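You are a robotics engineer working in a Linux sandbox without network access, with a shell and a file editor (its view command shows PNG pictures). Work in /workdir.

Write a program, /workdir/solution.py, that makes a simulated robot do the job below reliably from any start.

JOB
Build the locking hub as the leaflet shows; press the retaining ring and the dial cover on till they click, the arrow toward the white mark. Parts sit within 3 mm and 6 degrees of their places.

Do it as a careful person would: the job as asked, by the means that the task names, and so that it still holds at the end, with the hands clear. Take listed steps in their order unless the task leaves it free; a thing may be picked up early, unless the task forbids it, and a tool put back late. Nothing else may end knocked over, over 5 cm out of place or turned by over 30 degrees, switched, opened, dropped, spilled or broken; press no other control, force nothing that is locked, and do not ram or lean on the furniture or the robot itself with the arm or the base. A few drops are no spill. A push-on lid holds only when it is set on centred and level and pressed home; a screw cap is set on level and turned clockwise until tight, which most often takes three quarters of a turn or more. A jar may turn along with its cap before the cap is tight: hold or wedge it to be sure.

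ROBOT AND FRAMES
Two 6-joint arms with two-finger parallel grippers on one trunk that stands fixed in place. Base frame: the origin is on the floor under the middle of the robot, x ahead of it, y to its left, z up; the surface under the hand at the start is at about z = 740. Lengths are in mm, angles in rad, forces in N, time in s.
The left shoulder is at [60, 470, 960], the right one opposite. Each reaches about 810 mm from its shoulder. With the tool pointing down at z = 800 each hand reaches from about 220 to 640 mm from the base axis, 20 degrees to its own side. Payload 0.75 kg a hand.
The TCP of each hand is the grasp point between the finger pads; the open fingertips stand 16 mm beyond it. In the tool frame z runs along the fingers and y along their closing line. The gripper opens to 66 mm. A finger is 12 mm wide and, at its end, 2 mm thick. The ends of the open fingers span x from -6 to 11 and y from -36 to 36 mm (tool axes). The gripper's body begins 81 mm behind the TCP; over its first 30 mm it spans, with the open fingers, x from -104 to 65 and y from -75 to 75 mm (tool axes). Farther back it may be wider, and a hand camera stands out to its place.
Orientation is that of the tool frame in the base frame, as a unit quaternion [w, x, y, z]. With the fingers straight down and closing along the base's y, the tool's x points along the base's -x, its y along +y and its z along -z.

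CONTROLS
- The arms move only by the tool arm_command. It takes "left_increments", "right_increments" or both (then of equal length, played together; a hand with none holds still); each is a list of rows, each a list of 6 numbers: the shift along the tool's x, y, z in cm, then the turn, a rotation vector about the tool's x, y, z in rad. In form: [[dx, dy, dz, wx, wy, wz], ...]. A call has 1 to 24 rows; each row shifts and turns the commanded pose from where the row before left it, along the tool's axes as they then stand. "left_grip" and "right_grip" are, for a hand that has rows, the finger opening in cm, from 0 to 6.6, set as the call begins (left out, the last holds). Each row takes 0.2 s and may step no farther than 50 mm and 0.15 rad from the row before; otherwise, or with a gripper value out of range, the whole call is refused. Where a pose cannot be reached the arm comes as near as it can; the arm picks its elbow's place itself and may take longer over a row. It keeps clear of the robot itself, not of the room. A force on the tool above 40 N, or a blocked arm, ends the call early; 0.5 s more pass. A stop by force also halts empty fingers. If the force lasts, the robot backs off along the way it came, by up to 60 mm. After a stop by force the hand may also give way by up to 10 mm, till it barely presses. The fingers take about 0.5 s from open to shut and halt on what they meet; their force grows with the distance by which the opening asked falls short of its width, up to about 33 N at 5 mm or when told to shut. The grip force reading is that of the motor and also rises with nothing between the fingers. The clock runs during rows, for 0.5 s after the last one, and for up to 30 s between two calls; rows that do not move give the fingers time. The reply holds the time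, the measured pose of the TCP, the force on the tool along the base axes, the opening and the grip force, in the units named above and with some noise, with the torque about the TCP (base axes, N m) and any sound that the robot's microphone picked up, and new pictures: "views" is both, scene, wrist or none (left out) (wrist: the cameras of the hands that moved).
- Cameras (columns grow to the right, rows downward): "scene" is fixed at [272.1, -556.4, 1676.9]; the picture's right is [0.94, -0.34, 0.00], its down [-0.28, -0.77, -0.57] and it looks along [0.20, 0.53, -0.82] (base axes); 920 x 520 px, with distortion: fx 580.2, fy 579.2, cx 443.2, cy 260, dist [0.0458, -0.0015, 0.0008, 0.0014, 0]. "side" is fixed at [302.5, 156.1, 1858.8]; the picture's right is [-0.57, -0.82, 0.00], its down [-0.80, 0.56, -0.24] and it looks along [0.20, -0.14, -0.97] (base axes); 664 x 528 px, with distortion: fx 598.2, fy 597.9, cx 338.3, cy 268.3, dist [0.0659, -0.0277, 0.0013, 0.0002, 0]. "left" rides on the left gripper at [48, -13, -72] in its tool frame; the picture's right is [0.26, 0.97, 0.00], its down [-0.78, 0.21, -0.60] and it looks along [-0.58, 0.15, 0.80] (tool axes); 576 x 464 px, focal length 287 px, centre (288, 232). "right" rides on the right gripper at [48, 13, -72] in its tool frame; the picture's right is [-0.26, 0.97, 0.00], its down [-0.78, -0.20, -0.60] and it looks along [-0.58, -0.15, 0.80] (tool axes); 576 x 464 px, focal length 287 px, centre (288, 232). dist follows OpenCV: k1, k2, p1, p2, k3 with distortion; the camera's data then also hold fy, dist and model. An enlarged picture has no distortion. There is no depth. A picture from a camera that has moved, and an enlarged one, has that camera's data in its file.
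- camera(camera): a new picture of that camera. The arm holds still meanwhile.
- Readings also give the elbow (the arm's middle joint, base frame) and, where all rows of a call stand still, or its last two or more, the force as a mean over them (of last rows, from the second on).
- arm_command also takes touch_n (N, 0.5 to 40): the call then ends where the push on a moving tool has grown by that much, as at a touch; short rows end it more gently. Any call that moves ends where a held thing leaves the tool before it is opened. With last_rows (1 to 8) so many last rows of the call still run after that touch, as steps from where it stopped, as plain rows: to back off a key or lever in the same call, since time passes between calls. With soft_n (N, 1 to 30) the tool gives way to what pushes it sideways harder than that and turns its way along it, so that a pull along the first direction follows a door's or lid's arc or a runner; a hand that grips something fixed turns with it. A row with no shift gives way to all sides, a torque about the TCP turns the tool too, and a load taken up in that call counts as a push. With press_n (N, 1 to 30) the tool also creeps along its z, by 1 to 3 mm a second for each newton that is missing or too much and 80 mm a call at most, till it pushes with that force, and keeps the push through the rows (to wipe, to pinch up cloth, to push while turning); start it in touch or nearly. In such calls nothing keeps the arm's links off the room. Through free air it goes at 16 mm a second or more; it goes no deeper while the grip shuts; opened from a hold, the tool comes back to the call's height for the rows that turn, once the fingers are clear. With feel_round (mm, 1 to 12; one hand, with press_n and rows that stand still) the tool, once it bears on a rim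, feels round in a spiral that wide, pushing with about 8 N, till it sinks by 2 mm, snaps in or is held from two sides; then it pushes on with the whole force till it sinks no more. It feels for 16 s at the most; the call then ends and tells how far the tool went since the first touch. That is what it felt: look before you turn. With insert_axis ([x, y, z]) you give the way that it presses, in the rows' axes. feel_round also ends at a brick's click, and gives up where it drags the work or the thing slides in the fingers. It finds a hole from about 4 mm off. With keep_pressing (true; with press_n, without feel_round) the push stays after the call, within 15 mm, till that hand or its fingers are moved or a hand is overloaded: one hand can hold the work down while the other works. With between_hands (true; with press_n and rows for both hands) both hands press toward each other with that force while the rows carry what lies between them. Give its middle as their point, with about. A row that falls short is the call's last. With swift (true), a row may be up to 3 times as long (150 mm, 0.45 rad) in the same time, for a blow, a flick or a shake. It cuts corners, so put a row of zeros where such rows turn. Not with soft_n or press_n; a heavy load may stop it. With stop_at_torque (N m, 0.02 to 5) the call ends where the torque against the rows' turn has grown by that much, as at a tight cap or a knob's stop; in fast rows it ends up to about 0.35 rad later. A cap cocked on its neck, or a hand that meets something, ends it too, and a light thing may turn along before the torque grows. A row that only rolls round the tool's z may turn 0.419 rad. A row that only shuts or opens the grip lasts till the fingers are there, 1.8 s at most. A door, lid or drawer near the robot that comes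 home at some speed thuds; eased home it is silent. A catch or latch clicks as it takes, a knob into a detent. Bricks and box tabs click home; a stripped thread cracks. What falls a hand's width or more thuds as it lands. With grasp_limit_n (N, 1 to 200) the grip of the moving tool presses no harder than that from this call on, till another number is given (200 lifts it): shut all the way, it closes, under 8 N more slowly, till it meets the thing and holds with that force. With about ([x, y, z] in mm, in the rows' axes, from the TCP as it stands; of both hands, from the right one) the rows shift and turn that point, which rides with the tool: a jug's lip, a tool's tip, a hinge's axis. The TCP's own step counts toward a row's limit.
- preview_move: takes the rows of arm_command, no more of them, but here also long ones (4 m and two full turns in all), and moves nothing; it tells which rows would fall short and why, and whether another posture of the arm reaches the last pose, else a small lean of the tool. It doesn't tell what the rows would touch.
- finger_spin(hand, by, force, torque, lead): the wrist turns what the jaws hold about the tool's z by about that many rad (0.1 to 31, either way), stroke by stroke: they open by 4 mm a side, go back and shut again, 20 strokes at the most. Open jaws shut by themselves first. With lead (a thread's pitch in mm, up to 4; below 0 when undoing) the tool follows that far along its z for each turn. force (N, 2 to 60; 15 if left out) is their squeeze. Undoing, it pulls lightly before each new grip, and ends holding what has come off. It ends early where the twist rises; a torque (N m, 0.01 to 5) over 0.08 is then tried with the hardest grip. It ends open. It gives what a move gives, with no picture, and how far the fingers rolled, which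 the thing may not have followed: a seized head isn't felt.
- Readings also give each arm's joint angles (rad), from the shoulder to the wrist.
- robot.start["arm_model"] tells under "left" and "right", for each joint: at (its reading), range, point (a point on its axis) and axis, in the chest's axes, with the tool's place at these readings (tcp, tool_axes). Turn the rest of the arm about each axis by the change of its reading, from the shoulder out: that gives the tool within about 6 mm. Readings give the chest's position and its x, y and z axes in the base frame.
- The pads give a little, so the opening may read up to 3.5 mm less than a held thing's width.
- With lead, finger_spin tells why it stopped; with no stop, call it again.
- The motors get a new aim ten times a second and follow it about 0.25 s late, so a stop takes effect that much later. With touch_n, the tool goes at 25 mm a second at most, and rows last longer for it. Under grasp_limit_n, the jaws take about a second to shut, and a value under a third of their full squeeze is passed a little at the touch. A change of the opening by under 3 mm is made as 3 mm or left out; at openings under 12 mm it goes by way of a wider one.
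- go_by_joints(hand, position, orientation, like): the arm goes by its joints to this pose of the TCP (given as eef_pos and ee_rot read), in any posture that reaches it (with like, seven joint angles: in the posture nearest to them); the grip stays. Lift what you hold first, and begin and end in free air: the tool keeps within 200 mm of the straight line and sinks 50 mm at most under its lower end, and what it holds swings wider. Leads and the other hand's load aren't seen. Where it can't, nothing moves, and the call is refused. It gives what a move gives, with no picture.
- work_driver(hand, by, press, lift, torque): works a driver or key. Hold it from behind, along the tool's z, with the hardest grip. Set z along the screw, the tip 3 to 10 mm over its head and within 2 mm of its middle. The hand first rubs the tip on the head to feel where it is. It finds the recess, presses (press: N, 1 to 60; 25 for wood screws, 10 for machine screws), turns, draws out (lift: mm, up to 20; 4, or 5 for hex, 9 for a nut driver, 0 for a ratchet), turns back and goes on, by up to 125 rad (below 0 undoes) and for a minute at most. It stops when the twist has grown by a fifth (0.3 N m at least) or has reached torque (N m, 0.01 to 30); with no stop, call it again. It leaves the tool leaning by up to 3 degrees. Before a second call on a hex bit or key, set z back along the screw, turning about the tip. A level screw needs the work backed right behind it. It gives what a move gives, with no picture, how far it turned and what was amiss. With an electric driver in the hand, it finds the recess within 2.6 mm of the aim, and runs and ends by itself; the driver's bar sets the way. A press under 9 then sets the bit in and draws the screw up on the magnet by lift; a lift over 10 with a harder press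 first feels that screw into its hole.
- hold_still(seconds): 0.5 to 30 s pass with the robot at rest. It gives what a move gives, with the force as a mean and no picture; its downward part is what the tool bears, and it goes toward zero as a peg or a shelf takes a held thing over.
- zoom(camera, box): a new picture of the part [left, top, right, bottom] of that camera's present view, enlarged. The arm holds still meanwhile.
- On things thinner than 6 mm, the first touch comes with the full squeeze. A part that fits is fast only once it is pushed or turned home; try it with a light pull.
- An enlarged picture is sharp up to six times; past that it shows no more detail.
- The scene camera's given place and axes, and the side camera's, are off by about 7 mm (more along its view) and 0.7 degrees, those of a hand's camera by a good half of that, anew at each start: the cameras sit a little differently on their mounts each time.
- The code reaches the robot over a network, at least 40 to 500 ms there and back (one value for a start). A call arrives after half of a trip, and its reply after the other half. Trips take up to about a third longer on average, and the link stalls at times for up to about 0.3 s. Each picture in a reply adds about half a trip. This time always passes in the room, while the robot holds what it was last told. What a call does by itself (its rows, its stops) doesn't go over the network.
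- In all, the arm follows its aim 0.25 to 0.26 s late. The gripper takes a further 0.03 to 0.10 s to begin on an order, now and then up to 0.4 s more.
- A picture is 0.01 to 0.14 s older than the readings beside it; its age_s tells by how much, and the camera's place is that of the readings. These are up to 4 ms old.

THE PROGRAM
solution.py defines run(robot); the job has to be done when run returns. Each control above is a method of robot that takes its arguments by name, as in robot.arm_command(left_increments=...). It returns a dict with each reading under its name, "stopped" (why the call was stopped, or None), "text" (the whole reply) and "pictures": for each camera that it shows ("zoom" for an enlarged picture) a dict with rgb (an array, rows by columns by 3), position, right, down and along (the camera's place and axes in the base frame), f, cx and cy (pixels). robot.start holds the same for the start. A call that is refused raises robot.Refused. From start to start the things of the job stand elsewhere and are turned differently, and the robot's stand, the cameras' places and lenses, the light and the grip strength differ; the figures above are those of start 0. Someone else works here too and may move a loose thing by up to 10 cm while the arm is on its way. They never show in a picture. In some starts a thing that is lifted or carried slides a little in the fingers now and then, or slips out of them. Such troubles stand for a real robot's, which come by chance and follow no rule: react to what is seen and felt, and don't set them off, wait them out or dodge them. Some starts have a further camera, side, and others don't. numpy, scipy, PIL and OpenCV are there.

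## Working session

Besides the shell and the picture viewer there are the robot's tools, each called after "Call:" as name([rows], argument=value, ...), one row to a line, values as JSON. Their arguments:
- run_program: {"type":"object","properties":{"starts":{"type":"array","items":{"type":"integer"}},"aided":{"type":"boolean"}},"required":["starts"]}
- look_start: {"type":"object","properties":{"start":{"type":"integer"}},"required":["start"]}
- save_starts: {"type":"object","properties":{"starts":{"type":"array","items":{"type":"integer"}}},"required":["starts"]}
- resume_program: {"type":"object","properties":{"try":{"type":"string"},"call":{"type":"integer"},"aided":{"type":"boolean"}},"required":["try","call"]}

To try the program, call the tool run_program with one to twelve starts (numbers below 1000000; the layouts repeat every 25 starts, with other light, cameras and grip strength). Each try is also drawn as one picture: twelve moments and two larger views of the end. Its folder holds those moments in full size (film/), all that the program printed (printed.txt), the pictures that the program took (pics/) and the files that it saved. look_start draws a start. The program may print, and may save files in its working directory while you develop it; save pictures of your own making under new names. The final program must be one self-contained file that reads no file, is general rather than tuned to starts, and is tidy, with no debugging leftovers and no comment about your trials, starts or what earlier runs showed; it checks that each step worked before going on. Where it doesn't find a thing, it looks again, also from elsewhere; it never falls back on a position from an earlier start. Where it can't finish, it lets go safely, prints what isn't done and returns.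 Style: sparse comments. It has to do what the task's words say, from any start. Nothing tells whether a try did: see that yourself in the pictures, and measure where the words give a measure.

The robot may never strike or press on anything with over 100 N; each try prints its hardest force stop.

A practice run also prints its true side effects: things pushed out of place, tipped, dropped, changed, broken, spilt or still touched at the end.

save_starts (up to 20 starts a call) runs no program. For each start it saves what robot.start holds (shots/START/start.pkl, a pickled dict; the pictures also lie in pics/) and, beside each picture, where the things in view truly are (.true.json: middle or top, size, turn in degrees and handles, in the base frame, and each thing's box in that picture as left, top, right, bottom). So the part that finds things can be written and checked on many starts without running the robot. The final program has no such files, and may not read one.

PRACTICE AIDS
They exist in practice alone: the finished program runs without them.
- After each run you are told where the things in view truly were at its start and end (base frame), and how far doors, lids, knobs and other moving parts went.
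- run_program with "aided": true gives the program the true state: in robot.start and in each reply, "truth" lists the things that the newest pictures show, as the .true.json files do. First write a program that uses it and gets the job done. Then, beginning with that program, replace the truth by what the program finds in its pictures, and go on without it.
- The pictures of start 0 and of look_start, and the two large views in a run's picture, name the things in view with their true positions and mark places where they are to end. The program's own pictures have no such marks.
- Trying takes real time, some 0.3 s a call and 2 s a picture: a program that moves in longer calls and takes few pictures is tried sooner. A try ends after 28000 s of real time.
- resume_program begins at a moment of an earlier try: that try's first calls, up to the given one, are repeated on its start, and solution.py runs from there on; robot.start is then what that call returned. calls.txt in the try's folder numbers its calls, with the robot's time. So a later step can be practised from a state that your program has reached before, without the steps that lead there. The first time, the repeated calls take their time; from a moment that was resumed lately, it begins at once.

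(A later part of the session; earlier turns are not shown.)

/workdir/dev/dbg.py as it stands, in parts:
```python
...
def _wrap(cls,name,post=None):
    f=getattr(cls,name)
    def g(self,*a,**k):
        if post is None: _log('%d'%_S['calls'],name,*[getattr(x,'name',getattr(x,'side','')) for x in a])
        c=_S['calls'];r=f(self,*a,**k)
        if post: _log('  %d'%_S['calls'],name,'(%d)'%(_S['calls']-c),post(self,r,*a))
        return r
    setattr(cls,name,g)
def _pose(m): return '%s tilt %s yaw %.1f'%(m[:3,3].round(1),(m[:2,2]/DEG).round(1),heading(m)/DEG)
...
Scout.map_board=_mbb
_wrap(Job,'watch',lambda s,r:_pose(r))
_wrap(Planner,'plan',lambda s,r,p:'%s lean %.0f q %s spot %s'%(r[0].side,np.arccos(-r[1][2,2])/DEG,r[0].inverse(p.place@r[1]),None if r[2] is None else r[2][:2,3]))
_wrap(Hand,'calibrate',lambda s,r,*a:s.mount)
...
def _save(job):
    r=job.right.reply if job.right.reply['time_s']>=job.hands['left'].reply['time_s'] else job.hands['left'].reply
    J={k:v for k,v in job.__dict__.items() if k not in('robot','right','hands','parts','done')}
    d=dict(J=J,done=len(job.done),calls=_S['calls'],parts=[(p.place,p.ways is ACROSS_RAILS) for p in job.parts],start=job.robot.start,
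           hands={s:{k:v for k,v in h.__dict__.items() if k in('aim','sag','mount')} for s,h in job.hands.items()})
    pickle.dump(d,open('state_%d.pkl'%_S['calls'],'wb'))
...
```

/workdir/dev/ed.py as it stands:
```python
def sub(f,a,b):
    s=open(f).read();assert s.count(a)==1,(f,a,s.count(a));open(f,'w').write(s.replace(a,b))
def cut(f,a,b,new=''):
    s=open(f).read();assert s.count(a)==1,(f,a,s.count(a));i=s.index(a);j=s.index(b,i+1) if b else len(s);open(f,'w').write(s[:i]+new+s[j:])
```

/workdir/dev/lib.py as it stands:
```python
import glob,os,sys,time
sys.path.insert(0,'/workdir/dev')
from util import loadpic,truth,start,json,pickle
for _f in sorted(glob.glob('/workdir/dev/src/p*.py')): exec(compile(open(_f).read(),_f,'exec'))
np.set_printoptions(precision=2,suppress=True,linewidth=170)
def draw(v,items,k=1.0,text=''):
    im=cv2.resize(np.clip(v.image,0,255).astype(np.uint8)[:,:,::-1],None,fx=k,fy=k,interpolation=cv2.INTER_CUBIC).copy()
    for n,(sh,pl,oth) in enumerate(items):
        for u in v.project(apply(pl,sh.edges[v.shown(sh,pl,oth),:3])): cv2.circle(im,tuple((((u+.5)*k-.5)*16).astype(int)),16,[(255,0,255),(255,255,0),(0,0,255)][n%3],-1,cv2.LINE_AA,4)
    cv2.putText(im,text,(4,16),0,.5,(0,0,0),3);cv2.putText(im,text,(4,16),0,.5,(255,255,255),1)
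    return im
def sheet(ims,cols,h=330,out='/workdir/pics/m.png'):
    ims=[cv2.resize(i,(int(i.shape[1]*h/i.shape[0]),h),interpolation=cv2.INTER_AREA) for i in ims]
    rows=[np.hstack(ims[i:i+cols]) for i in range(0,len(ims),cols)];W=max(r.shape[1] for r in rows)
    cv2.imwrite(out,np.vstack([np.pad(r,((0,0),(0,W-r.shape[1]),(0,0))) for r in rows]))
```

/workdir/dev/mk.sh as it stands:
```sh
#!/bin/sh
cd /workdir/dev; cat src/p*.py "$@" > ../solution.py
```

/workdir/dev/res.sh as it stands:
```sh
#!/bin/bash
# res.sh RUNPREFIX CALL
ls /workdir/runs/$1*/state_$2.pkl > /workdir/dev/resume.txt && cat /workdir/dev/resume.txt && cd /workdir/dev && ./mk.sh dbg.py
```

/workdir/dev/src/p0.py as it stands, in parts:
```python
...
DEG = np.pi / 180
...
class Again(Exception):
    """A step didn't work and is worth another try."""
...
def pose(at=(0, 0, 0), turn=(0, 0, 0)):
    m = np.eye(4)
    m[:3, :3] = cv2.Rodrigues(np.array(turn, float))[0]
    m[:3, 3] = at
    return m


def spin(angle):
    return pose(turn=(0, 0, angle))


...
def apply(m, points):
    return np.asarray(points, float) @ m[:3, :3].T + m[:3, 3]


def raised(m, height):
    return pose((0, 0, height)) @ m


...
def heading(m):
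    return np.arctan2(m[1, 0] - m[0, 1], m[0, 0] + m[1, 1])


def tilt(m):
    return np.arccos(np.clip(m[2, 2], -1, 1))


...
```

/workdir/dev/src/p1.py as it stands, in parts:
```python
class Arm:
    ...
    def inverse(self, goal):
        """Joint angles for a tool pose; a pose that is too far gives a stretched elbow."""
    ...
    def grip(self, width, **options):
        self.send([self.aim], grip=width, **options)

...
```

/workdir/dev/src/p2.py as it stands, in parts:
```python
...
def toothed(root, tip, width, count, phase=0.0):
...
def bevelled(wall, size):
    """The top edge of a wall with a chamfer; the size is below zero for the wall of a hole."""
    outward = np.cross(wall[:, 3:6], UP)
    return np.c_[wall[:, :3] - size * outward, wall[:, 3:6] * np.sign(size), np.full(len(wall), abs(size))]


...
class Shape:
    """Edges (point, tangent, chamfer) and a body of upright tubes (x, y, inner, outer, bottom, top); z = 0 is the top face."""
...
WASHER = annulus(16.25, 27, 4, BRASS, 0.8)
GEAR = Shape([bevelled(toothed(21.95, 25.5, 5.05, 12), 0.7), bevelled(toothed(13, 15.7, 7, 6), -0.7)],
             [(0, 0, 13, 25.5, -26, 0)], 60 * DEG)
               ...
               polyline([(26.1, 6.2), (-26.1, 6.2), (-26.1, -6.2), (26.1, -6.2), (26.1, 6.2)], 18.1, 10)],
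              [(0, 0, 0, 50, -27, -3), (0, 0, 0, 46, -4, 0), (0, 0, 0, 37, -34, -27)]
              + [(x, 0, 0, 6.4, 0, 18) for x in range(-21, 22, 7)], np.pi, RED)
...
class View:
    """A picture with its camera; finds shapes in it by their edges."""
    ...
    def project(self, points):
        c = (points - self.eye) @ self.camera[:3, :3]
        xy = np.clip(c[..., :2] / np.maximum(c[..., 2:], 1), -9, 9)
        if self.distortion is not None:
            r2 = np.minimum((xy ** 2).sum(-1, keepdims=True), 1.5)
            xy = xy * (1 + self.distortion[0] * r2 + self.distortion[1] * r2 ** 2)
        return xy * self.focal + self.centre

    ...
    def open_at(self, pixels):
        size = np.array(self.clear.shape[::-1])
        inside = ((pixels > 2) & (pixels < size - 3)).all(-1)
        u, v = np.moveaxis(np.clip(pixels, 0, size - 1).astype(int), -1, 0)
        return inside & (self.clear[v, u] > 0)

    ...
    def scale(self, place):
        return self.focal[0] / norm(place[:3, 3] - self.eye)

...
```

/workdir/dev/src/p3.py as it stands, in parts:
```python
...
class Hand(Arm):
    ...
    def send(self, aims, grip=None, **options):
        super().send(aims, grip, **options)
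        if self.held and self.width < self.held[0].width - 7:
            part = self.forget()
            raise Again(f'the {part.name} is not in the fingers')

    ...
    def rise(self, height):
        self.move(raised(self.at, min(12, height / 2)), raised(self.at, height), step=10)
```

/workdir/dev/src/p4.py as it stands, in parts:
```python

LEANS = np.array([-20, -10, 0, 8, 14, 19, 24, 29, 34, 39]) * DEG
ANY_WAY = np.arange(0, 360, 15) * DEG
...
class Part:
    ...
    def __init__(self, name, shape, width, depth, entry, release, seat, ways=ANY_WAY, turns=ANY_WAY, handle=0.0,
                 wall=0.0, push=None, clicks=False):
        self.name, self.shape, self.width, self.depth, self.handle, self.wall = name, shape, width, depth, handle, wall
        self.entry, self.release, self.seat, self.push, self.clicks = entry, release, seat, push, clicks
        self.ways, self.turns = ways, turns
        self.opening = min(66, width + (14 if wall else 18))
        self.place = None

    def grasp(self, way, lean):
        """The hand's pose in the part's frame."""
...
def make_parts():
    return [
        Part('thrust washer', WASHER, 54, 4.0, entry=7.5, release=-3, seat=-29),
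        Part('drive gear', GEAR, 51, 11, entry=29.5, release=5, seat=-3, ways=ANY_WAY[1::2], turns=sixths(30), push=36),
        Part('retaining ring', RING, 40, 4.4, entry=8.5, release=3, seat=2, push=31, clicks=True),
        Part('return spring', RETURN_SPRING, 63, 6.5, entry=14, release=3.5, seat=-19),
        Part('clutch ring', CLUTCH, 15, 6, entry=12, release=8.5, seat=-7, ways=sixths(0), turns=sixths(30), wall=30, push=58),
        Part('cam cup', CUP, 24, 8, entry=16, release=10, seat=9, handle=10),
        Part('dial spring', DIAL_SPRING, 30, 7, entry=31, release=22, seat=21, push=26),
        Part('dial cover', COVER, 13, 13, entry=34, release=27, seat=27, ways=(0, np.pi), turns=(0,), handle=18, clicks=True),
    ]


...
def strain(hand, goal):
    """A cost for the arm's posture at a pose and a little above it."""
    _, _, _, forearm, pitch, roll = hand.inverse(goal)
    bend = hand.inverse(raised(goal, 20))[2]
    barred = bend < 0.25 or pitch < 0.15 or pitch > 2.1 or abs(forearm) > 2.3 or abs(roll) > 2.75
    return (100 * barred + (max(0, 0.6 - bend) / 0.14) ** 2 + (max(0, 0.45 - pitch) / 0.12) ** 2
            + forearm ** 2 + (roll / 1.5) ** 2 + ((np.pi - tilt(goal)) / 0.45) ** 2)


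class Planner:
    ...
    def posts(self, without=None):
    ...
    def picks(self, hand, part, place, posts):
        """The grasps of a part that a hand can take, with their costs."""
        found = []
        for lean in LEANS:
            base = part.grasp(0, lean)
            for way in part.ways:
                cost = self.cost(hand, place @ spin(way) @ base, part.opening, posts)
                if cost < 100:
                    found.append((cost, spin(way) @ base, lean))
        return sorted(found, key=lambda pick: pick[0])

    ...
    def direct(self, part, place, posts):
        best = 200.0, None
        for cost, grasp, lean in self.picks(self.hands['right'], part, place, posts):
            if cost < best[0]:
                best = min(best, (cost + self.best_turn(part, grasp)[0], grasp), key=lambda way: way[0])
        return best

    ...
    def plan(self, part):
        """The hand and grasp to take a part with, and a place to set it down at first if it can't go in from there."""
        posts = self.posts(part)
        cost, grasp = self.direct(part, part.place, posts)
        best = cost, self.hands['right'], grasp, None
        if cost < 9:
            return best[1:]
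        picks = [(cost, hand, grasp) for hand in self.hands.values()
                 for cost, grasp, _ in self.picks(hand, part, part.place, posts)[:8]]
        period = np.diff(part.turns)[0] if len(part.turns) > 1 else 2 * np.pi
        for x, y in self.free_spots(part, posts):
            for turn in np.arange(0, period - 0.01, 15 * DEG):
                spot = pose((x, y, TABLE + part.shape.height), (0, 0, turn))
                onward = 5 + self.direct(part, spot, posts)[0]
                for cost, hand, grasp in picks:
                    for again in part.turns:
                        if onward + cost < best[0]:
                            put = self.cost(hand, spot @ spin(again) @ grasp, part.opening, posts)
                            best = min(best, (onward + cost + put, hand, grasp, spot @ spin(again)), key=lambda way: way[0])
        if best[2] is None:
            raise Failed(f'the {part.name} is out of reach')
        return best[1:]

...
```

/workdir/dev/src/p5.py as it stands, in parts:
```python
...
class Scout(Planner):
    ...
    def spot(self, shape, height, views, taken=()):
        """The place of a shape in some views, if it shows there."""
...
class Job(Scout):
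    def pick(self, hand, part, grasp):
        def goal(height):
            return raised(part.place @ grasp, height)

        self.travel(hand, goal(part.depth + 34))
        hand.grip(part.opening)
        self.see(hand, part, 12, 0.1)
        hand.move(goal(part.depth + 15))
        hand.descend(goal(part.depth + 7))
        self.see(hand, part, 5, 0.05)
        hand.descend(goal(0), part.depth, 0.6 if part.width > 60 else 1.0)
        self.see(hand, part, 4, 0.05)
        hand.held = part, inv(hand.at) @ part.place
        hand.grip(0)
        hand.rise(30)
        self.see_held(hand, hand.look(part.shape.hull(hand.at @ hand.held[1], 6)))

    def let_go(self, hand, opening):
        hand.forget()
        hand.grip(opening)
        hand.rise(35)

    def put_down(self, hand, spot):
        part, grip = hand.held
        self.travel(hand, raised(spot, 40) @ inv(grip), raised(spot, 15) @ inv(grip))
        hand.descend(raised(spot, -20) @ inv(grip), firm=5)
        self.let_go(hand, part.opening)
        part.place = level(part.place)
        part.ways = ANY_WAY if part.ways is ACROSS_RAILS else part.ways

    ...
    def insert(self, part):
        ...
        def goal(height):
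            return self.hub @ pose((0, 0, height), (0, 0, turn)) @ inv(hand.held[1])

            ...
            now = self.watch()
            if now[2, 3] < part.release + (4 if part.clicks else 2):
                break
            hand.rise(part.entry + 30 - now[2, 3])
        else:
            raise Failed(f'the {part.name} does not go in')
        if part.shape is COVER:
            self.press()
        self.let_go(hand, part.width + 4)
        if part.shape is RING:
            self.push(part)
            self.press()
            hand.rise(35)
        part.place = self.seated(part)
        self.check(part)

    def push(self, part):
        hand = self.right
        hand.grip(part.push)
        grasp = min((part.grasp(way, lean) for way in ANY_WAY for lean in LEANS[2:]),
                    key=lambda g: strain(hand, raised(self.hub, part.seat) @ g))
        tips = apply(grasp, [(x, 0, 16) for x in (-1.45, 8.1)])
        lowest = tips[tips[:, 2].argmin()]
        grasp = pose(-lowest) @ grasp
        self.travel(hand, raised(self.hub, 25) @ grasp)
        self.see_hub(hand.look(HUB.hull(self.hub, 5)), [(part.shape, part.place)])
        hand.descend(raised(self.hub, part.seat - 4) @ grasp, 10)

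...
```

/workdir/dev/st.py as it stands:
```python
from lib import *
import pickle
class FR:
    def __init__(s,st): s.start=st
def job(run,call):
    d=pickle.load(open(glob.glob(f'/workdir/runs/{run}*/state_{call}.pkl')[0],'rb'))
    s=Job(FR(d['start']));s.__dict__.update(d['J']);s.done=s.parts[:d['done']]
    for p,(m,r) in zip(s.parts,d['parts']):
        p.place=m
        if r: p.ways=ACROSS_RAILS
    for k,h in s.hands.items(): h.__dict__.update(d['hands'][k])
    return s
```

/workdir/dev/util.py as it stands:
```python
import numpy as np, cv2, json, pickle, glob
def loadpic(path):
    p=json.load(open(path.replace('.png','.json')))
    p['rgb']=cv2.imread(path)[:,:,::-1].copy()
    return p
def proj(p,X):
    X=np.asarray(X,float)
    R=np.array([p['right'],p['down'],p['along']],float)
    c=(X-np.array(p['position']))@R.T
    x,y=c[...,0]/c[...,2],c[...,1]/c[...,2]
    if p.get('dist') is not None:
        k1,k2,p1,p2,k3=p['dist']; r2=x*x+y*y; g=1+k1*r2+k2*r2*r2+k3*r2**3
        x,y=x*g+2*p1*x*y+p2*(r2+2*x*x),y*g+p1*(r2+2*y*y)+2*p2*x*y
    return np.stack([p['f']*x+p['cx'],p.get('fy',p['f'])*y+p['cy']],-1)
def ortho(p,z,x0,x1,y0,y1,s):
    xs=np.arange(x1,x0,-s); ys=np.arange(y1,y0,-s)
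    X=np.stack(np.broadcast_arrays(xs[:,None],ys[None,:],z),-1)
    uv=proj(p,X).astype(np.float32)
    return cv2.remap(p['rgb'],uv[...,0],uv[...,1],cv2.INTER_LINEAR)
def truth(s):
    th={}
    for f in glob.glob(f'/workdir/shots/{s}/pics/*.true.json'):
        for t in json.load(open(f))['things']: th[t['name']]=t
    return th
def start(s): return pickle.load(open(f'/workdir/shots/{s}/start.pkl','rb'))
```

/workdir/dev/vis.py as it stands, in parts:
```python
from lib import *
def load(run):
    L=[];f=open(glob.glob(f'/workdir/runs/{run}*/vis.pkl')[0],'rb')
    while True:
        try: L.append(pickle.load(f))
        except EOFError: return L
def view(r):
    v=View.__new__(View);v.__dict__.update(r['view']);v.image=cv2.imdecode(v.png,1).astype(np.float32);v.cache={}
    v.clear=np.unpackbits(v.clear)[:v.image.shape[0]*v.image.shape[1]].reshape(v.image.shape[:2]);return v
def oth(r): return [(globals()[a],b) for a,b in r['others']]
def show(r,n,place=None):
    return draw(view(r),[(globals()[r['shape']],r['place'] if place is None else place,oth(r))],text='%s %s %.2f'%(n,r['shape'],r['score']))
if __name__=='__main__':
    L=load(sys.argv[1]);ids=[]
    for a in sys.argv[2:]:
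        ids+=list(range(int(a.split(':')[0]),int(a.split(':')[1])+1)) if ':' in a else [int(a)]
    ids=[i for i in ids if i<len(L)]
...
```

```bash
cd /workdir/dev && python3 - <<'EOF'
from ed import *
sub('src/p2.py',"""GEAR = Shape([bevelled(toothed(21.95, 25.5, 5.05, 12), 0.7), bevelled(toothed(13, 15.7, 7, 6), -0.7)],""","""GEAR = Shape([bevelled(toothed(22.25, 25.85, 5.1, 12), 0.7), bevelled(toothed(13.2, 15.9, 7.1, 6), -0.7)],""")
sub('src/p3.py',"""        if self.held and self.width < self.held[0].width - 7:
""","""        if self.held and self.width < self.held[0].width - 6:
""")
sub('src/p4.py',"LEANS = np.array([-20, -10, 0, 8, 14, 19, 24, 29, 34, 39]) * DEG","LEANS = np.array([-44, -37, -29, -20, -10, 0, 8, 14, 19, 24, 29, 34, 39]) * DEG")
sub('src/p4.py',"""                 wall=0.0, push=None, clicks=False):""","""                 wall=0.0, opening=None, push=None, clicks=False):""")
sub('src/p4.py',"""self.opening = min(66, width + (14 if wall else 18))""","""self.opening = opening or min(66, width + 18)""")
sub('src/p4.py',"""wall=30, push=58)""","""wall=30,
             opening=29, push=58)""")
sub('src/p4.py',"""ways=(0, np.pi), turns=(0,), handle=18, clicks=True)""","""ways=ANY_WAY[::6], turns=(0,), handle=18,
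             opening=66, clicks=True)""")
sub('src/p4.py',"""        best = cost, self.hands['right'], grasp, None
        if cost < 9:
""","""        best = cost if cost < 100 else 300, self.hands['right'], grasp, None
        if cost < 9:
""")
sub('src/p4.py',"""        if best[2] is None:
""","""        if best[0] >= 300:
""")
sub('src/p4.py',"""    return (100 * barred +""","""    lean = np.pi - tilt(goal)
    grazing = max(0, lean - 0.5) * (goal[2, 0] < 0)
    return (100 * barred + (grazing / 0.1) ** 2 +""")
sub('src/p4.py',"((np.pi - tilt(goal)) / 0.45) ** 2","(lean / 0.45) ** 2")
sub('src/p5.py',"self.let_go(hand, part.width + 4)","self.let_go(hand, hand.width + 6)")
sub('src/p5.py',"for lean in LEANS[2:])","for lean in LEANS[LEANS >= 0])")
sub('dbg.py',"""_wrap(Job,'watch',lambda s,r:_pose(r))
""","""def _watch(s,r):
    p=s.right.held[0];t=s.robot.truth.get(p.name)
    if t:
        m=s.hub@r;sh=p.shape;c=apply(m,(0,0,(sh.tubes[:,5].max()-sh.height)/2));ray=c-apply(s.right.at,(48,13,-72))
        with open('bias.txt','a') as f: print(p.name.replace(' ','_'),*(c-s.hub[:3,3]).round(2),*t['centre'],*ray.round(1),file=f)
    return _pose(r)
_wrap(Job,'watch',_watch)
""")
EOF
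cat > t1.py <<'EOF'
from st import *
j=job('028',444);p=j.parts[7];h=j.right
for y in (-30,-47,-100):
  j.hub[1,3]=y
  for k in (0,1):
    p.place=p.place@spin(np.pi);t=time.time();hand,g,spot=j.plan(p);print(y,hand.side,g[:3,2],g[:3,1],hand.inverse(p.place@g),None if spot is None else (spot[:2,3],heading(spot)/DEG),'%.1fs'%(time.time()-t))
    if spot is not None:
        c,g=j.direct(p,spot,j.posts(p));print('   ',c,g[:3,2],g[:3,0],h.inverse(spot@g),h.inverse(raised(j.hub,34)@g))
    else: print('   ',h.inverse(raised(j.hub,34)@g))
EOF
python3 t1.py
```

```text
-30 right [-0.   -0.24 -0.97] [ 1. -0.  0.] [ 0.24 -0.43  0.73  0.02  1.03 -0.1 ] (array([ 580., -420.]), np.float64(74.99999999999999)) 8.3s
    7.338666305150715 [-0.6  0.  -0.8] [-0.8  0.   0.6] [ 0.3  -0.28  0.6  -0.53  1.63 -0.94] [ 0.87 -0.41  0.56 -0.56  1.04 -2.08]
-30 right [ 0.    0.24 -0.97] [-1.  0.  0.] [ 0.24 -0.43  0.73  0.02  1.03 -0.1 ] (array([300., -80.]), np.float64(-15.000000000000046)) 8.8s
    7.270319983127628 [-0.6  0.  -0.8] [-0.8  0.   0.6] [ 0.78 -0.55  1.15  0.56  1.37  0.82] [ 0.87 -0.41  0.56 -0.56  1.04 -2.08]
-47 right [-0.   -0.56 -0.83] [ 1. -0.  0.] [ 0.23 -0.62  1.21  0.14  0.39 -0.22] None 10.8s
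    [ 0.55 -0.34  0.38  0.53  1.24 -1.12]
-47 right [ 0.    0.24 -0.97] [-1.  0.  0.] [ 0.24 -0.43  0.73  0.02  1.03 -0.1 ] (array([340.,  40.]), np.float64(-105.00000000000004)) 8.0s
    5.800072609371533 [-0.48  0.   -0.87] [ 0.87 -0.   -0.48] [ 1.02 -0.65  1.27  0.3   0.48 -0.52] [ 0.81 -0.38  0.44 -0.39  1.18  0.9 ]
-100 right [-0.   -0.48 -0.87] [ 1. -0.  0.] [ 0.23 -0.59  1.12  0.08  0.54 -0.16] None 0.0s
    [ 0.5  -0.48  0.61  0.47  1.22 -1.19]
-100 right [ 0.    0.24 -0.97] [-1.  0.  0.] [ 0.24 -0.43  0.73  0.02  1.03 -0.1 ] (array([300.,  80.]), np.float64(-75.00000000000003)) 6.6s
    2.2026465509578705 [-0.33  0.   -0.95] [ 0.95 -0.   -0.33] [ 1.09 -0.47  0.85  0.27  0.96 -0.88] [ 0.71 -0.47  0.56 -0.22  1.23  0.75]
```

```bash
cd /workdir/dev && python3 - <<'EOF'
from ed import *
sub('src/p4.py',"(max(0, 0.6 - bend) / 0.14) ** 2","(max(0, 0.75 - bend) / 0.16) ** 2")
EOF
./res.sh 028 444; sed -n 442,446p ../runs/028_start0/calls.txt
```

```text
/workdir/runs/028_start0/state_444.pkl
442 585.0 s arm_command
443 586.0 s arm_command
444 586.1 s zoom
```

Call:
resume_program(try="028_start0", call=444, aided=true)

```text
start 0: the program ran to its end; ended at 586 s after 0 calls; force stops 0; side effects: none; picture: runs/029_start0/film.png
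truly, at the start (base frame, mm): thrust washer middle [539.0, 275.0, 762.0], turned -65.0 degrees; drive gear middle [576.0, 364.0, 759.0], turned -170.0 degrees; return spring middle [374.0, -4.0, 747.0], turned -129.0 degrees; dial spring middle [412.0, -87.0, 746.0], turned -127.0 degrees; clutch ring middle [498.0, -266.0, 746.0], turned 100.0 degrees; cam cup middle [380.0, -301.0, 753.0], turned -125.0 degrees; retaining ring middle [577.0, 193.0, 762.0], turned -65.0 degrees; dial cover middle [651.0, -325.0, 766.0], turned -162.0 degrees
truly, at the end (base frame, mm): thrust washer middle [560.0, -51.0, 797.0], turned -165.0 degrees; drive gear middle [560.0, -50.0, 812.0], turned 150.0 degrees; return spring middle [561.0, -51.0, 802.0], turned -142.0 degrees; dial spring middle [559.0, -51.0, 843.0], turned -111.0 degrees; clutch ring middle [560.0, -50.0, 815.0], turned 89.0 degrees; cam cup middle [559.0, -51.0, 834.0], turned -50.0 degrees; retaining ring middle [560.0, -50.0, 828.0], turned -151.0 degrees; dial cover middle [651.0, -325.0, 766.0], turned -162.0 degrees; leaflet middle [864.0, -50.0, 873.0], turned -90.0 degrees; parts board middle [608.0, 257.0, 750.0], turned -65.0 degrees
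  ~~~~~~~~^^^^^^
  File "solution.py", line 1199, in _fit2
    if p is s.parts[len(s.done)]: _save(s)
                                  ~~~~~^^^
  File "solution.py", line 1196, in _save
    pickle.dump(d,open('state_%d.pkl'%_S['calls'],'wb'))
    ~~~~~~~~~~~^^^^^^^^^^^^^^^^^^^^^^^^^^^^^^^^^^^^^^^^^
_pickle.PicklingError: Can't pickle <class '<run_path>.Job'>: import of module '<run_path>' failed
```

```bash
cd /workdir && cut -c1-230 $(ls -d runs/* | tail -1)/log.txt
```

```text
Traceback (most recent call last):
  File "solution.py", line 1218, in run
    try: _run(_Robot(robot))
         ~~~~^^^^^^^^^^^^^^^
  File "solution.py", line 1113, in run
    Job(robot).build()
    ~~~~~~~~~~~~~~~~^^
  File "solution.py", line 1089, in build
    self.fit(part)
    ~~~~~~~~^^^^^^
  File "solution.py", line 1199, in _fit2
    if p is s.parts[len(s.done)]: _save(s)
                                  ~~~~~^^^
  File "solution.py", line 1196, in _save
    pickle.dump(d,open('state_%d.pkl'%_S['calls'],'wb'))
    ~~~~~~~~~~~^^^^^^^^^^^^^^^^^^^^^^^^^^^^^^^^^^^^^^^^^
_pickle.PicklingError: Can't pickle <class '<run_path>.Job'>: import of module '<run_path>' failed
```

```bash
cd /workdir/dev && sed -i "s/if k not in('robot','right','hands','parts','done')}/if k not in('robot','right','hands','parts','done','survey')}/" dbg.py && ./res.sh 028 444
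```

```text
/workdir/runs/028_start0/state_444.pkl
```

Call:
resume_program(try="028_start0", call=444, aided=true)

```text
start 0: the program ran to its end; ended at 804 s after 154 calls; force stops 0; side effects: none; picture: runs/030_start0/film.png
truly, at the start (base frame, mm): thrust washer middle [539.0, 275.0, 762.0], turned -65.0 degrees; drive gear middle [576.0, 364.0, 759.0], turned -170.0 degrees; return spring middle [374.0, -4.0, 747.0], turned -129.0 degrees; dial spring middle [412.0, -87.0, 746.0], turned -127.0 degrees; clutch ring middle [498.0, -266.0, 746.0], turned 100.0 degrees; cam cup middle [380.0, -301.0, 753.0], turned -125.0 degrees; retaining ring middle [577.0, 193.0, 762.0], turned -65.0 degrees; dial cover middle [651.0, -325.0, 766.0], turned -162.0 degrees
truly, at the end (base frame, mm): dial spring middle [559.0, -51.0, 843.0], turned -111.0 degrees; clutch ring middle [560.0, -50.0, 815.0], turned 89.0 degrees; cam cup middle [559.0, -51.0, 834.0], turned -50.0 degrees; dial cover middle [391.0, 110.0, 765.0], turned -168.0 degrees; parts board middle [608.0, 257.0, 750.0], turned -65.0 degrees
the dial cover is not in the fingers
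~~~~~~~^^
  File "solution.py", line 1089, in build
    self.fit(part)
    ~~~~~~~~^^^^^^
  File "solution.py", line 1200, in _fit2
    return _fit(s,p)
  File "solution.py", line 1135, in g
    c=_S['calls'];r=f(self,*a,**k)
                    ~^^^^^^^^^^^^^
  File "solution.py", line 1076, in fit
    raise Failed(f'the {part.name} was not found')
<run_path>.Failed: the dial cover was not found
```

```bash
cd /workdir && cut -c1-230 $(ls -d runs/* | tail -1)/log.txt
```

```text
444 fit dial cover
  444 plan (0) right lean 14 q [ 0.24 -0.43  0.73  0.02  1.03 -0.1 ] spot [300. -80.]
  446 grip (1) 66 -> 66.0
   v0 COVER r50 0.77 [ 652.  -323.1  772.4] d [-0.3 -1.1 -7.5] tilt [-0.   0.1] yaw -71.8 2.5s
  447 plan (0) right lean 14 q [ 0.24 -0.42  0.75  0.02  1.   -0.09] spot [340. -40.]
447 pick right dial cover 
  449 grip (1) 66 -> 66.0
   v1 COVER r12 0.74 [ 651.8 -323.2  772. ] d [-0.2 -0.4 -0.4] tilt [0.1 0. ] yaw 108.2 0.2s
  452 descend True -2.5,-0.5,8 -3.8,-0.9,1
   v2 COVER r5 0.81 [ 651.9 -322.9  772.3] d [0.  0.3 0.3] tilt [ 0.2 -0. ] yaw 108.3 0.1s
  464 descend True -4.0,-1.2,21 -2.3,-0.9,20 0.1,-0.1,18 0.9,-0.5,15 0.1,-0.3,12 1.5,-0.0,13 0.9,-0.3,11 1.0,-0.0,10 -0.6,0.7,5 -0.8,0.2,1 0.9,-0.0,1 0.5,-0.4,0
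   v3 COVER r4 0.85 [ 652.1 -322.9  772.3] d [ 0. -0.  0.] tilt [-0.2  0. ] yaw 108.3 0.1s
      T dial cover [652.0, -325.0, 766.0] -162.0 0
  466 grip (1) 0 -> 53.5
      T dial cover [650.0, -326.0, 790.0] -162.0 1
   v4 COVER r4 0.80 [ 650.7 -323.9  796.6] d [-0.  -0.7  0. ] tilt [1.  0.1] yaw 108.7 0.1s
468 put_down right 
      T dial cover [346.0, -44.0, 856.0] -136.0 2
      T dial cover [346.0, -46.0, 779.0] -136.0 2
  476 descend False 4.0,-0.8,32 2.3,0.4,29 -0.5,0.5,25 0.8,-0.0,22 0.5,-0.5,21 0.5,-0.3,19 1.2,0.5,19(F10)
      T dial cover [343.0, -44.0, 767.0] -136.0 1
      T dial cover [343.0, -45.0, 766.0] -135.0 0
  477 grip (1) 66 -> 65.5
  478 plan (0) right lean 37 q [ 1.22 -0.4   0.83 -0.58  1.46 -0.98] spot None
  480 grip (1) 66 -> 65.5
   v5 COVER r50 0.82 [342.4 -40.9 771.8] d [ 0.9 -1.3 -1.3] tilt [ 0.1 -0.3] yaw 135.1 0.9s
  481 plan (0) right lean 37 q [ 1.21 -0.4   0.84 -0.58  1.45 -0.97] spot None
481 pick right dial cover 
  483 grip (1) 66 -> 65.5
   v6 COVER r12 0.86 [343.5 -40.6 772.8] d [0.9 0.9 1.1] tilt [-1.   0.7] yaw 134.6 0.2s
  488 descend True -0.1,0.7,6 0.3,1.6,3 1.0,2.3,3 0.0,0.9,-0
   v7 COVER r5 0.84 [342.2 -39.6 772.7] d [-0.2  0.2  0. ] tilt [-0.2  0.1] yaw 134.9 0.1s
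  499 descend True 0.4,0.6,20 0.3,0.5,19 0.9,0.6,17 0.5,0.1,15 0.2,-1.2,11 0.3,-0.2,9 0.3,0.4,7 0.3,0.7,6 -0.0,-0.1,1 -0.3,-0.1,1 -0.7,-1.1,-2
   v8 COVER r4 0.82 [341.8 -39.7 772.5] d [-0.3 -0.2 -0.1] tilt [-0.2 -0.1] yaw 134.5 0.1s
      T dial cover [341.0, -43.0, 766.0] -146.0 0
  501 grip (1) 0 -> 53.5
      T dial cover [339.0, -43.0, 791.0] -146.0 0
   v9 COVER r4 0.82 [337.4 -38.6 798.1] d [-4.6  3.2  0.4] tilt [0.3 0.4] yaw 124.3 0.1s
503 insert dial cover
  504 !! heard: thud
  504 !! stopped in row 14 (right hand): the held thing left the tool; the commanded pose is now the measured one
      T dial cover [362.0, 104.0, 775.0] -164.0 157
504 survey
      T dial cover [391.0, 110.0, 765.0] -168.0 154
  spot 10 COVER 
  spot 11 HUB 0.77 COVER 
  spot 11 COVER 
  spot 11 COVER 
  535 grip (1) 66 -> 65.8
  538 grip (1) 66 -> 65.8
  541 grip (1) 66 -> 65.8
  544 grip (1) 66 -> 65.8
  547 grip (1) 66 -> 65.8
  550 grip (1) 66 -> 65.8
  553 grip (1) 66 -> 65.8
  556 grip (1) 66 -> 65.8
  559 grip (1) 66 -> 65.8
  562 grip (1) 66 -> 65.8
  565 grip (1) 66 -> 65.8
  568 grip (1) 66 -> 65.8
  573 grip (1) 66 -> 66.0
  576 grip (1) 66 -> 66.0
  579 grip (1) 66 -> 66.0
  582 grip (1) 66 -> 66.0
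  585 grip (1) 66 -> 66.0
  588 grip (1) 66 -> 66.0
  591 grip (1) 66 -> 66.0
  594 grip (1) 66 -> 66.0
  597 grip (1) 66 -> 66.0
  598 survey (94) hub [560. -47. 827.] board 841 thrust [559. -47.] drive [559. -46.] retaining [559. -47.] return [559. -47.] clutch [-0.  3.] cam [0. 4.] dial [0. 4.] dial None
Traceback (most recent call last):
  File "solution.py", line 1218, in run
    try: _run(_Robot(robot))
         ~~~~^^^^^^^^^^^^^^^
  File "solution.py", line 1113, in run
    Job(robot).build()
    ~~~~~~~~~~~~~~~~^^
  File "solution.py", line 1089, in build
    self.fit(part)
    ~~~~~~~~^^^^^^
  File "solution.py", line 1200, in _fit2
    return _fit(s,p)
  File "solution.py", line 1135, in g
    c=_S['calls'];r=f(self,*a,**k)
                    ~^^^^^^^^^^^^^
  File "solution.py", line 1076, in fit
    raise Failed(f'the {part.name} was not found')
<run_path>.Failed: the dial cover was not found
```

```bash
cd /workdir/dev && python3 vis.py 030 3 4 7 8 9 5
```

```text
(no output)
```

View /workdir/pics/m.png

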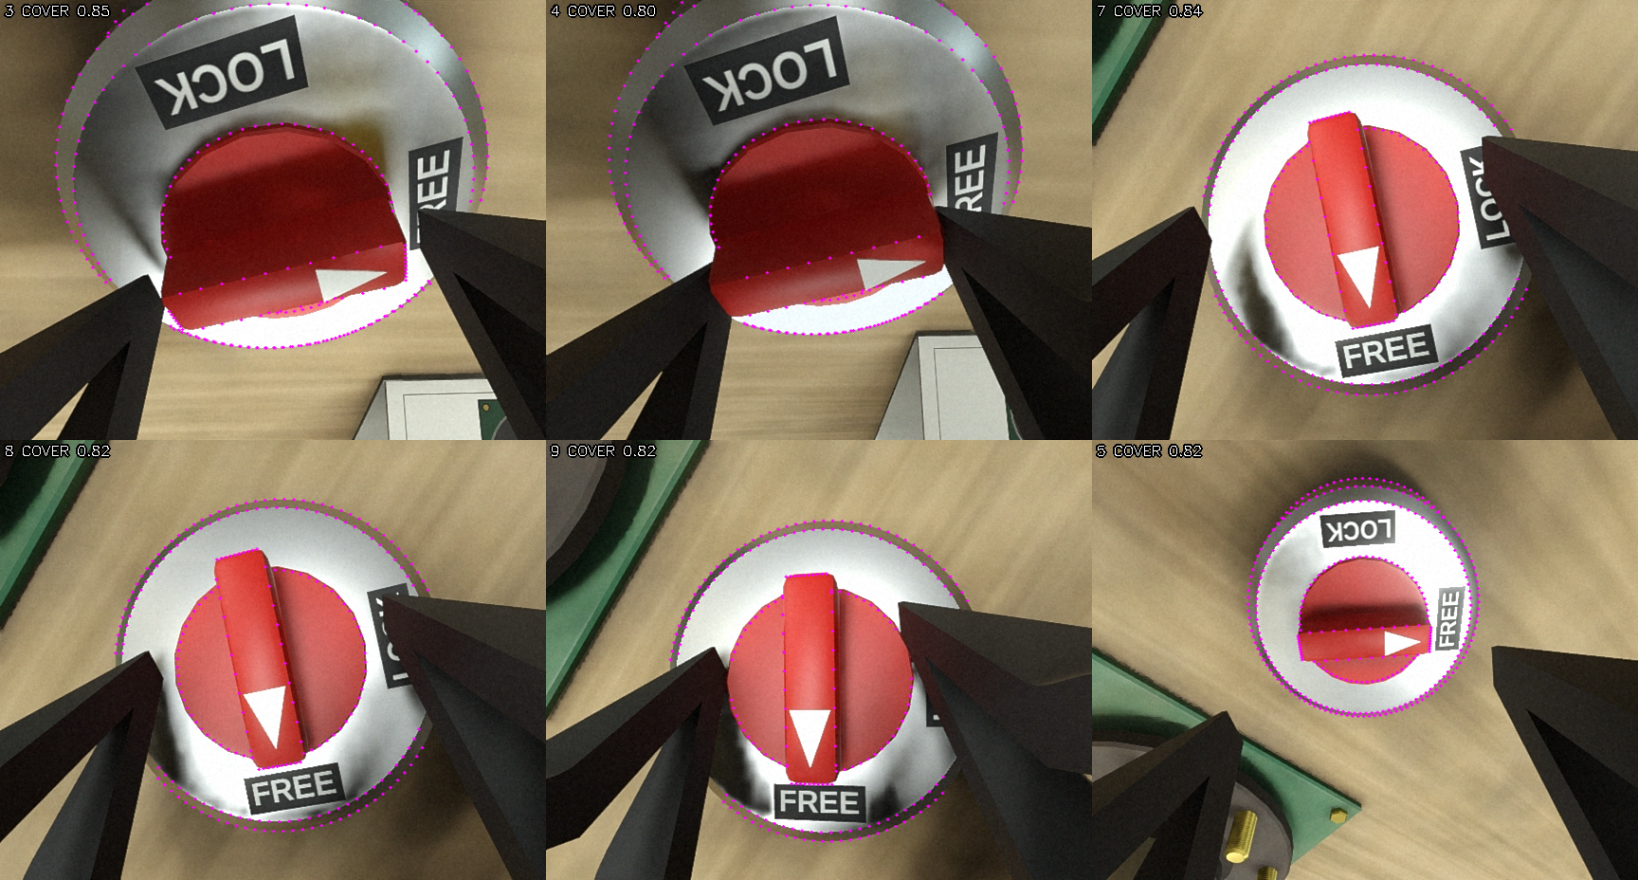

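```bash
cd /workdir/dev && python3 - <<'EOF'
from ed import *
sub('src/p4.py',"""                 wall=0.0, opening=None, push=None, clicks=False):""","""                 wall=0.0, length=None, push=None, clicks=False):""")
sub('src/p4.py',"""        self.ways, self.turns = ways, turns
        self.opening = opening or min(66, width + 18)
        self.place = None
""","""        self.ways, self.turns, self.length = ways, turns, length or width
        self.place = None

    def span(self, grasp):
        return self.length if abs(grasp[0, 1]) > 0.7 else self.width

    def opening(self, grasp):
        return min(66, self.span(grasp) + (14 if self.wall else 18))
""")
sub('src/p4.py',"""wall=30,
             opening=29, push=58)""","""wall=30, push=58)""")
sub('src/p4.py',"""COVER, 13, 13, entry""","""COVER, 13, 10.5, entry""")
sub('src/p4.py',"""opening=66, clicks""","""length=53, clicks""")
sub('src/p4.py',"""                cost = self.cost(hand, place @ spin(way) @ base, part.opening, posts)
                if cost < 100:
                    found.append((cost, spin(way) @ base, lean))
""","""                grasp = spin(way) @ base
                cost = self.cost(hand, place @ grasp, part.opening(grasp), posts) + 2 * (part.span(grasp) > part.width)
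                if cost < 100:
                    found.append((cost, grasp, lean))
""")
sub('src/p4.py',"grasp, part.opening, posts)\n                            best","grasp, part.opening(grasp), posts)\n                            best")
sub('src/p5.py',"hand.grip(part.opening)","hand.grip(part.opening(grasp))")
sub('src/p5.py',"self.let_go(hand, part.opening)","self.let_go(hand, part.opening(inv(grip)))")
sub('src/p5.py',"""        hand.grip(0)
        hand.rise(30)
""","""        hand.grip(0)
        if abs(hand.width + 1.5 - part.span(grasp)) > 3.5:
            self.let_go(hand, part.opening(grasp))
            raise Again(f'the {part.name} is not gripped well')
        hand.rise(30)
""")
sub('src/p2.py',"(0, 0, 0, 46, -4, 0), (0, 0, 0, 37, -34, -27)]","(0, 0, 0, 46, -4, 0), (0, 0, 0, 27.3, 0, 3), (0, 0, 0, 37, -34, -27)]")
EOF
./res.sh 028 444
```

```text
/workdir/runs/028_start0/state_444.pkl
```

Call:
resume_program(try="028_start0", call=444, aided=true)

```text
start 0: the program ran to its end; ended at 679 s after 56 calls; force stops 0; side effects: lh cap is still touched; picture: runs/031_start0/film.png
truly, at the start (base frame, mm): thrust washer middle [539.0, 275.0, 762.0], turned -65.0 degrees; drive gear middle [576.0, 364.0, 759.0], turned -170.0 degrees; return spring middle [374.0, -4.0, 747.0], turned -129.0 degrees; dial spring middle [412.0, -87.0, 746.0], turned -127.0 degrees; clutch ring middle [498.0, -266.0, 746.0], turned 100.0 degrees; cam cup middle [380.0, -301.0, 753.0], turned -125.0 degrees; retaining ring middle [577.0, 193.0, 762.0], turned -65.0 degrees; dial cover middle [651.0, -325.0, 766.0], turned -162.0 degrees
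truly, at the end (base frame, mm): dial spring middle [559.0, -51.0, 843.0], turned -111.0 degrees; clutch ring middle [560.0, -50.0, 815.0], turned 89.0 degrees; cam cup middle [559.0, -51.0, 834.0], turned -50.0 degrees; dial cover middle [561.0, -47.0, 883.0], turned -90.0 degrees; leaflet middle [864.0, -50.0, 873.0], turned -90.0 degrees; parts board middle [608.0, 257.0, 750.0], turned -65.0 degrees
the hub is not in sight
le "solution.py", line 1143, in g
    c=_S['calls'];r=f(self,*a,**k)
                    ~^^^^^^^^^^^^^
  File "solution.py", line 1015, in watch
    self.see_hub(view, [(part.shape, hand.at @ hand.held[1])])
    ~~~~~~~~~~~~^^^^^^^^^^^^^^^^^^^^^^^^^^^^^^^^^^^^^^^^^^^^^^
  File "solution.py", line 927, in see_hub
    raise Again('the hub is not in sight')
<run_path>.Again: the hub is not in sight
```

```bash
cd /workdir && cut -c1-230 $(ls -d runs/* | tail -1)/log.txt | grep -v 'grip (1) 66'
```

```text
444 fit dial cover
  444 plan (0) right lean 14 q [ 0.24 -0.43  0.73  0.02  1.03 -0.1 ] spot [300. -80.]
   v0 COVER r50 0.73 [ 652.  -323.1  772.4] d [-0.3 -1.1 -7.5] tilt [ 0. -0.] yaw -87.2 1.1s
  447 plan (0) right lean 14 q [ 0.26 -0.42  0.75 -0.06  1.01  0.24] spot [340. -40.]
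447 pick right dial cover 
   v1 COVER r12 0.70 [ 652.2 -323.   772.5] d [0.1 0.1 0.1] tilt [ 0.1 -0.2] yaw 93.1 0.2s
  453 descend True 0.6,0.7,8 0.0,-1.2,5 -1.2,-1.4,-1
   v2 COVER r5 0.73 [ 652.2 -323.   772.3] d [-0.1  0.2 -0.2] tilt [-0.1  0. ] yaw 90.6 0.1s
  461 descend True -1.0,-1.6,16 -0.2,-0.2,14 0.8,-0.3,13 -0.4,-0.5,7 0.6,0.2,7 0.8,0.2,4 0.2,0.3,1 0.0,-0.0,-1
   v3 COVER r4 0.73 [ 652.  -323.   772.5] d [-0.1 -0.   0.2] tilt [-0.3  0. ] yaw 89.6 0.1s
      T dial cover [652.0, -325.0, 766.0] -162.0 0
  463 grip (1) 0 -> 53.5
      T dial cover [649.0, -326.0, 788.0] -162.0 1
   v4 COVER r4 0.76 [ 649.9 -324.2  795.1] d [-0.2 -0.1  0.2] tilt [0.7 0.2] yaw 90.5 0.1s
465 put_down right 
      T dial cover [342.0, -48.0, 806.0] -117.0 2
      T dial cover [343.0, -47.0, 782.0] -117.0 2
  474 descend False 1.2,-2.8,34 1.5,-0.9,31 0.3,-0.9,27 0.4,-0.1,25 0.6,-0.3,22 0.3,-0.0,19 0.7,0.5,19 1.6,0.7,19(F7)
      T dial cover [343.0, -43.0, 766.0] -117.0 0
      T dial cover [343.0, -43.0, 766.0] -116.0 0
  476 plan (0) right lean 37 q [ 1.22 -0.4   0.83 -0.58  1.46 -0.98] spot None
   v5 COVER r50 0.82 [342.5 -40.5 772. ] d [ 0.4 -1.4 -0.5] tilt [-0.   0.3] yaw 153.8 0.7s
  479 plan (0) right lean 37 q [ 1.24 -0.54  1.11 -0.7   1.19 -1.11] spot None
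479 pick right dial cover 
  481 grip (1) 31 -> 31.0
   v6 COVER r12 0.86 [342.8 -38.6 773.2] d [0.4 1.3 1.2] tilt [-1.3  0.9] yaw 153.5 0.1s
  487 descend True 0.0,1.6,10 0.1,2.5,7 0.8,1.5,4 0.3,0.9,2 0.0,1.2,0
   v7 COVER r5 0.86 [341.2 -37.6 772.6] d [-0.3  0.  -0.4] tilt [-0.1  0.1] yaw 153.5 0.1s
  494 descend True 0.4,1.2,18 -0.3,0.8,15 -0.1,0.8,14 -0.6,-0.1,10 -0.3,-1.1,7 -0.3,-1.8,2 -0.3,-0.3,-0
   v8 COVER r4 0.85 [341.1 -37.6 772.6] d [ 0.1 -0.   0. ] tilt [-0.  -0.2] yaw 153.5 0.1s
      T dial cover [343.0, -43.0, 766.0] -117.0 0
  496 grip (1) 0 -> 13.7
      T dial cover [342.0, -45.0, 788.0] -116.0 1
   v9 COVER r4 0.89 [339.7 -39.6 794.9] d [-0.4 -0.1  0.5] tilt [0.8 0.9] yaw 154.3 0.1s
498 insert dial cover
      T dial cover [561.0, -47.0, 884.0] -90.0 2
      T dial cover [561.0, -47.0, 883.0] -90.0 2
   v10 COVER r4 0.81 [558.5 -43.3 891.5] d [ 0.2 -0.2 -1. ] tilt [ 0.9 -0.5] yaw -179.5 0.1s
   v11 STUDDED_HUB r12 0.00 [559.6 -46.8 827.4] d [0. 0. 0.] tilt [-0. -0.] yaw -179.9 0.2s
Traceback (most recent call last):
  File "solution.py", line 1226, in run
    try: _run(_Robot(robot))
         ~~~~^^^^^^^^^^^^^^^
  File "solution.py", line 1121, in run
    Job(robot).build()
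    ~~~~~~~~~~~~~~~~^^
  File "solution.py", line 1097, in build
    self.fit(part)
    ~~~~~~~~^^^^^^
  File "solution.py", line 1208, in _fit2
    return _fit(s,p)
  File "solution.py", line 1143, in g
    c=_S['calls'];r=f(self,*a,**k)
                    ~^^^^^^^^^^^^^
  File "solution.py", line 1086, in fit
    return self.insert(part)
           ~~~~~~~~~~~^^^^^^
  File "solution.py", line 1143, in g
    c=_S['calls'];r=f(self,*a,**k)
                    ~^^^^^^^^^^^^^
  File "solution.py", line 1028, in insert
    self.watch()
    ~~~~~~~~~~^^
  File "solution.py", line 1143, in g
    c=_S['calls'];r=f(self,*a,**k)
                    ~^^^^^^^^^^^^^
  File "solution.py", line 1015, in watch
    self.see_hub(view, [(part.shape, hand.at @ hand.held[1])])
    ~~~~~~~~~~~~^^^^^^^^^^^^^^^^^^^^^^^^^^^^^^^^^^^^^^^^^^^^^^
  File "solution.py", line 927, in see_hub
    raise Again('the hub is not in sight')
<run_path>.Again: the hub is not in sight
```

```bash
cd /workdir/dev && ls ../runs/030_start0/pics | grep -E 'left.png|right.png' | tr '\n' ' '; python3 - <<'EOF'
from lib import *
ims=[]
for f in sorted(glob.glob('/workdir/runs/030_start0/pics/*.png')):
    try: v=View(loadpic(f[:-4]))
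    except Exception as e:
        try: v=View(loadpic(f))
        except Exception as e: continue
    p=np.array([[391,110,765.]]);u=v.project(p)[0];sc=v.scale(pose(p[0]))
    if int(os.path.basename(f)[:3])>505 or True:
        if v.open_at(u[None])[0] and ((p[0]-v.eye)@v.camera[:3,2])>0:
            r=int(75*sc);im=np.pad(v.image.astype(np.uint8),((r,r),(r,r),(0,0)))[int(u[1]):int(u[1])+2*r,int(u[0]):int(u[0])+2*r,::-1]
            ims.append((sc,os.path.basename(f),im))
ims.sort(key=lambda x:-x[0]);print([(round(a,1),b) for a,b,_ in ims])
sheet([i for _,_,i in ims[:8]],4,380)
EOF
```

```text
586_right.png 590_right.png 593_right.png 596_right.png 599_right.png 602_right.png 605_right.png 608_right.png 611_right.png 614_right.png 617_right.png 621_right.png 626_left.png 629_left.png 632_left.png 635_left.png 638_left.png 641_left.png 644_left.png 648_left.png 651_left.png [(np.float64(1.4), '530_zoom.png'), (np.float64(1.4), '568_zoom.png'), (np.float64(1.4), '582_zoom.png'), (np.float64(1.3), '565_zoom.png'), (np.float64(1.3), '579_zoom.png'), (np.float64(1.1), '626_left.png'), (np.float64(1.1), '559_zoom.png'), (np.float64(1.1), '573_zoom.png'), (np.float64(1.0), '638_left.png'), (np.float64(1.0), '567_zoom.png'), (np.float64(1.0), '581_zoom.png'), (np.float64(1.0), '562_zoom.png'), (np.float64(1.0), '576_zoom.png'), (np.float64(1.0), '558_zoom.png'), (np.float64(1.0), '572_zoom.png'), (np.float64(1.0), '635_left.png'), (np.float64(0.9), '564_zoom.png'), (np.float64(0.9), '578_zoom.png'), (np.float64(0.9), '617_right.png'), (np.float64(0.8), '614_right.png'), (np.float64(0.8), '644_left.png'), (np.float64(0.7), '605_right.png')]
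```

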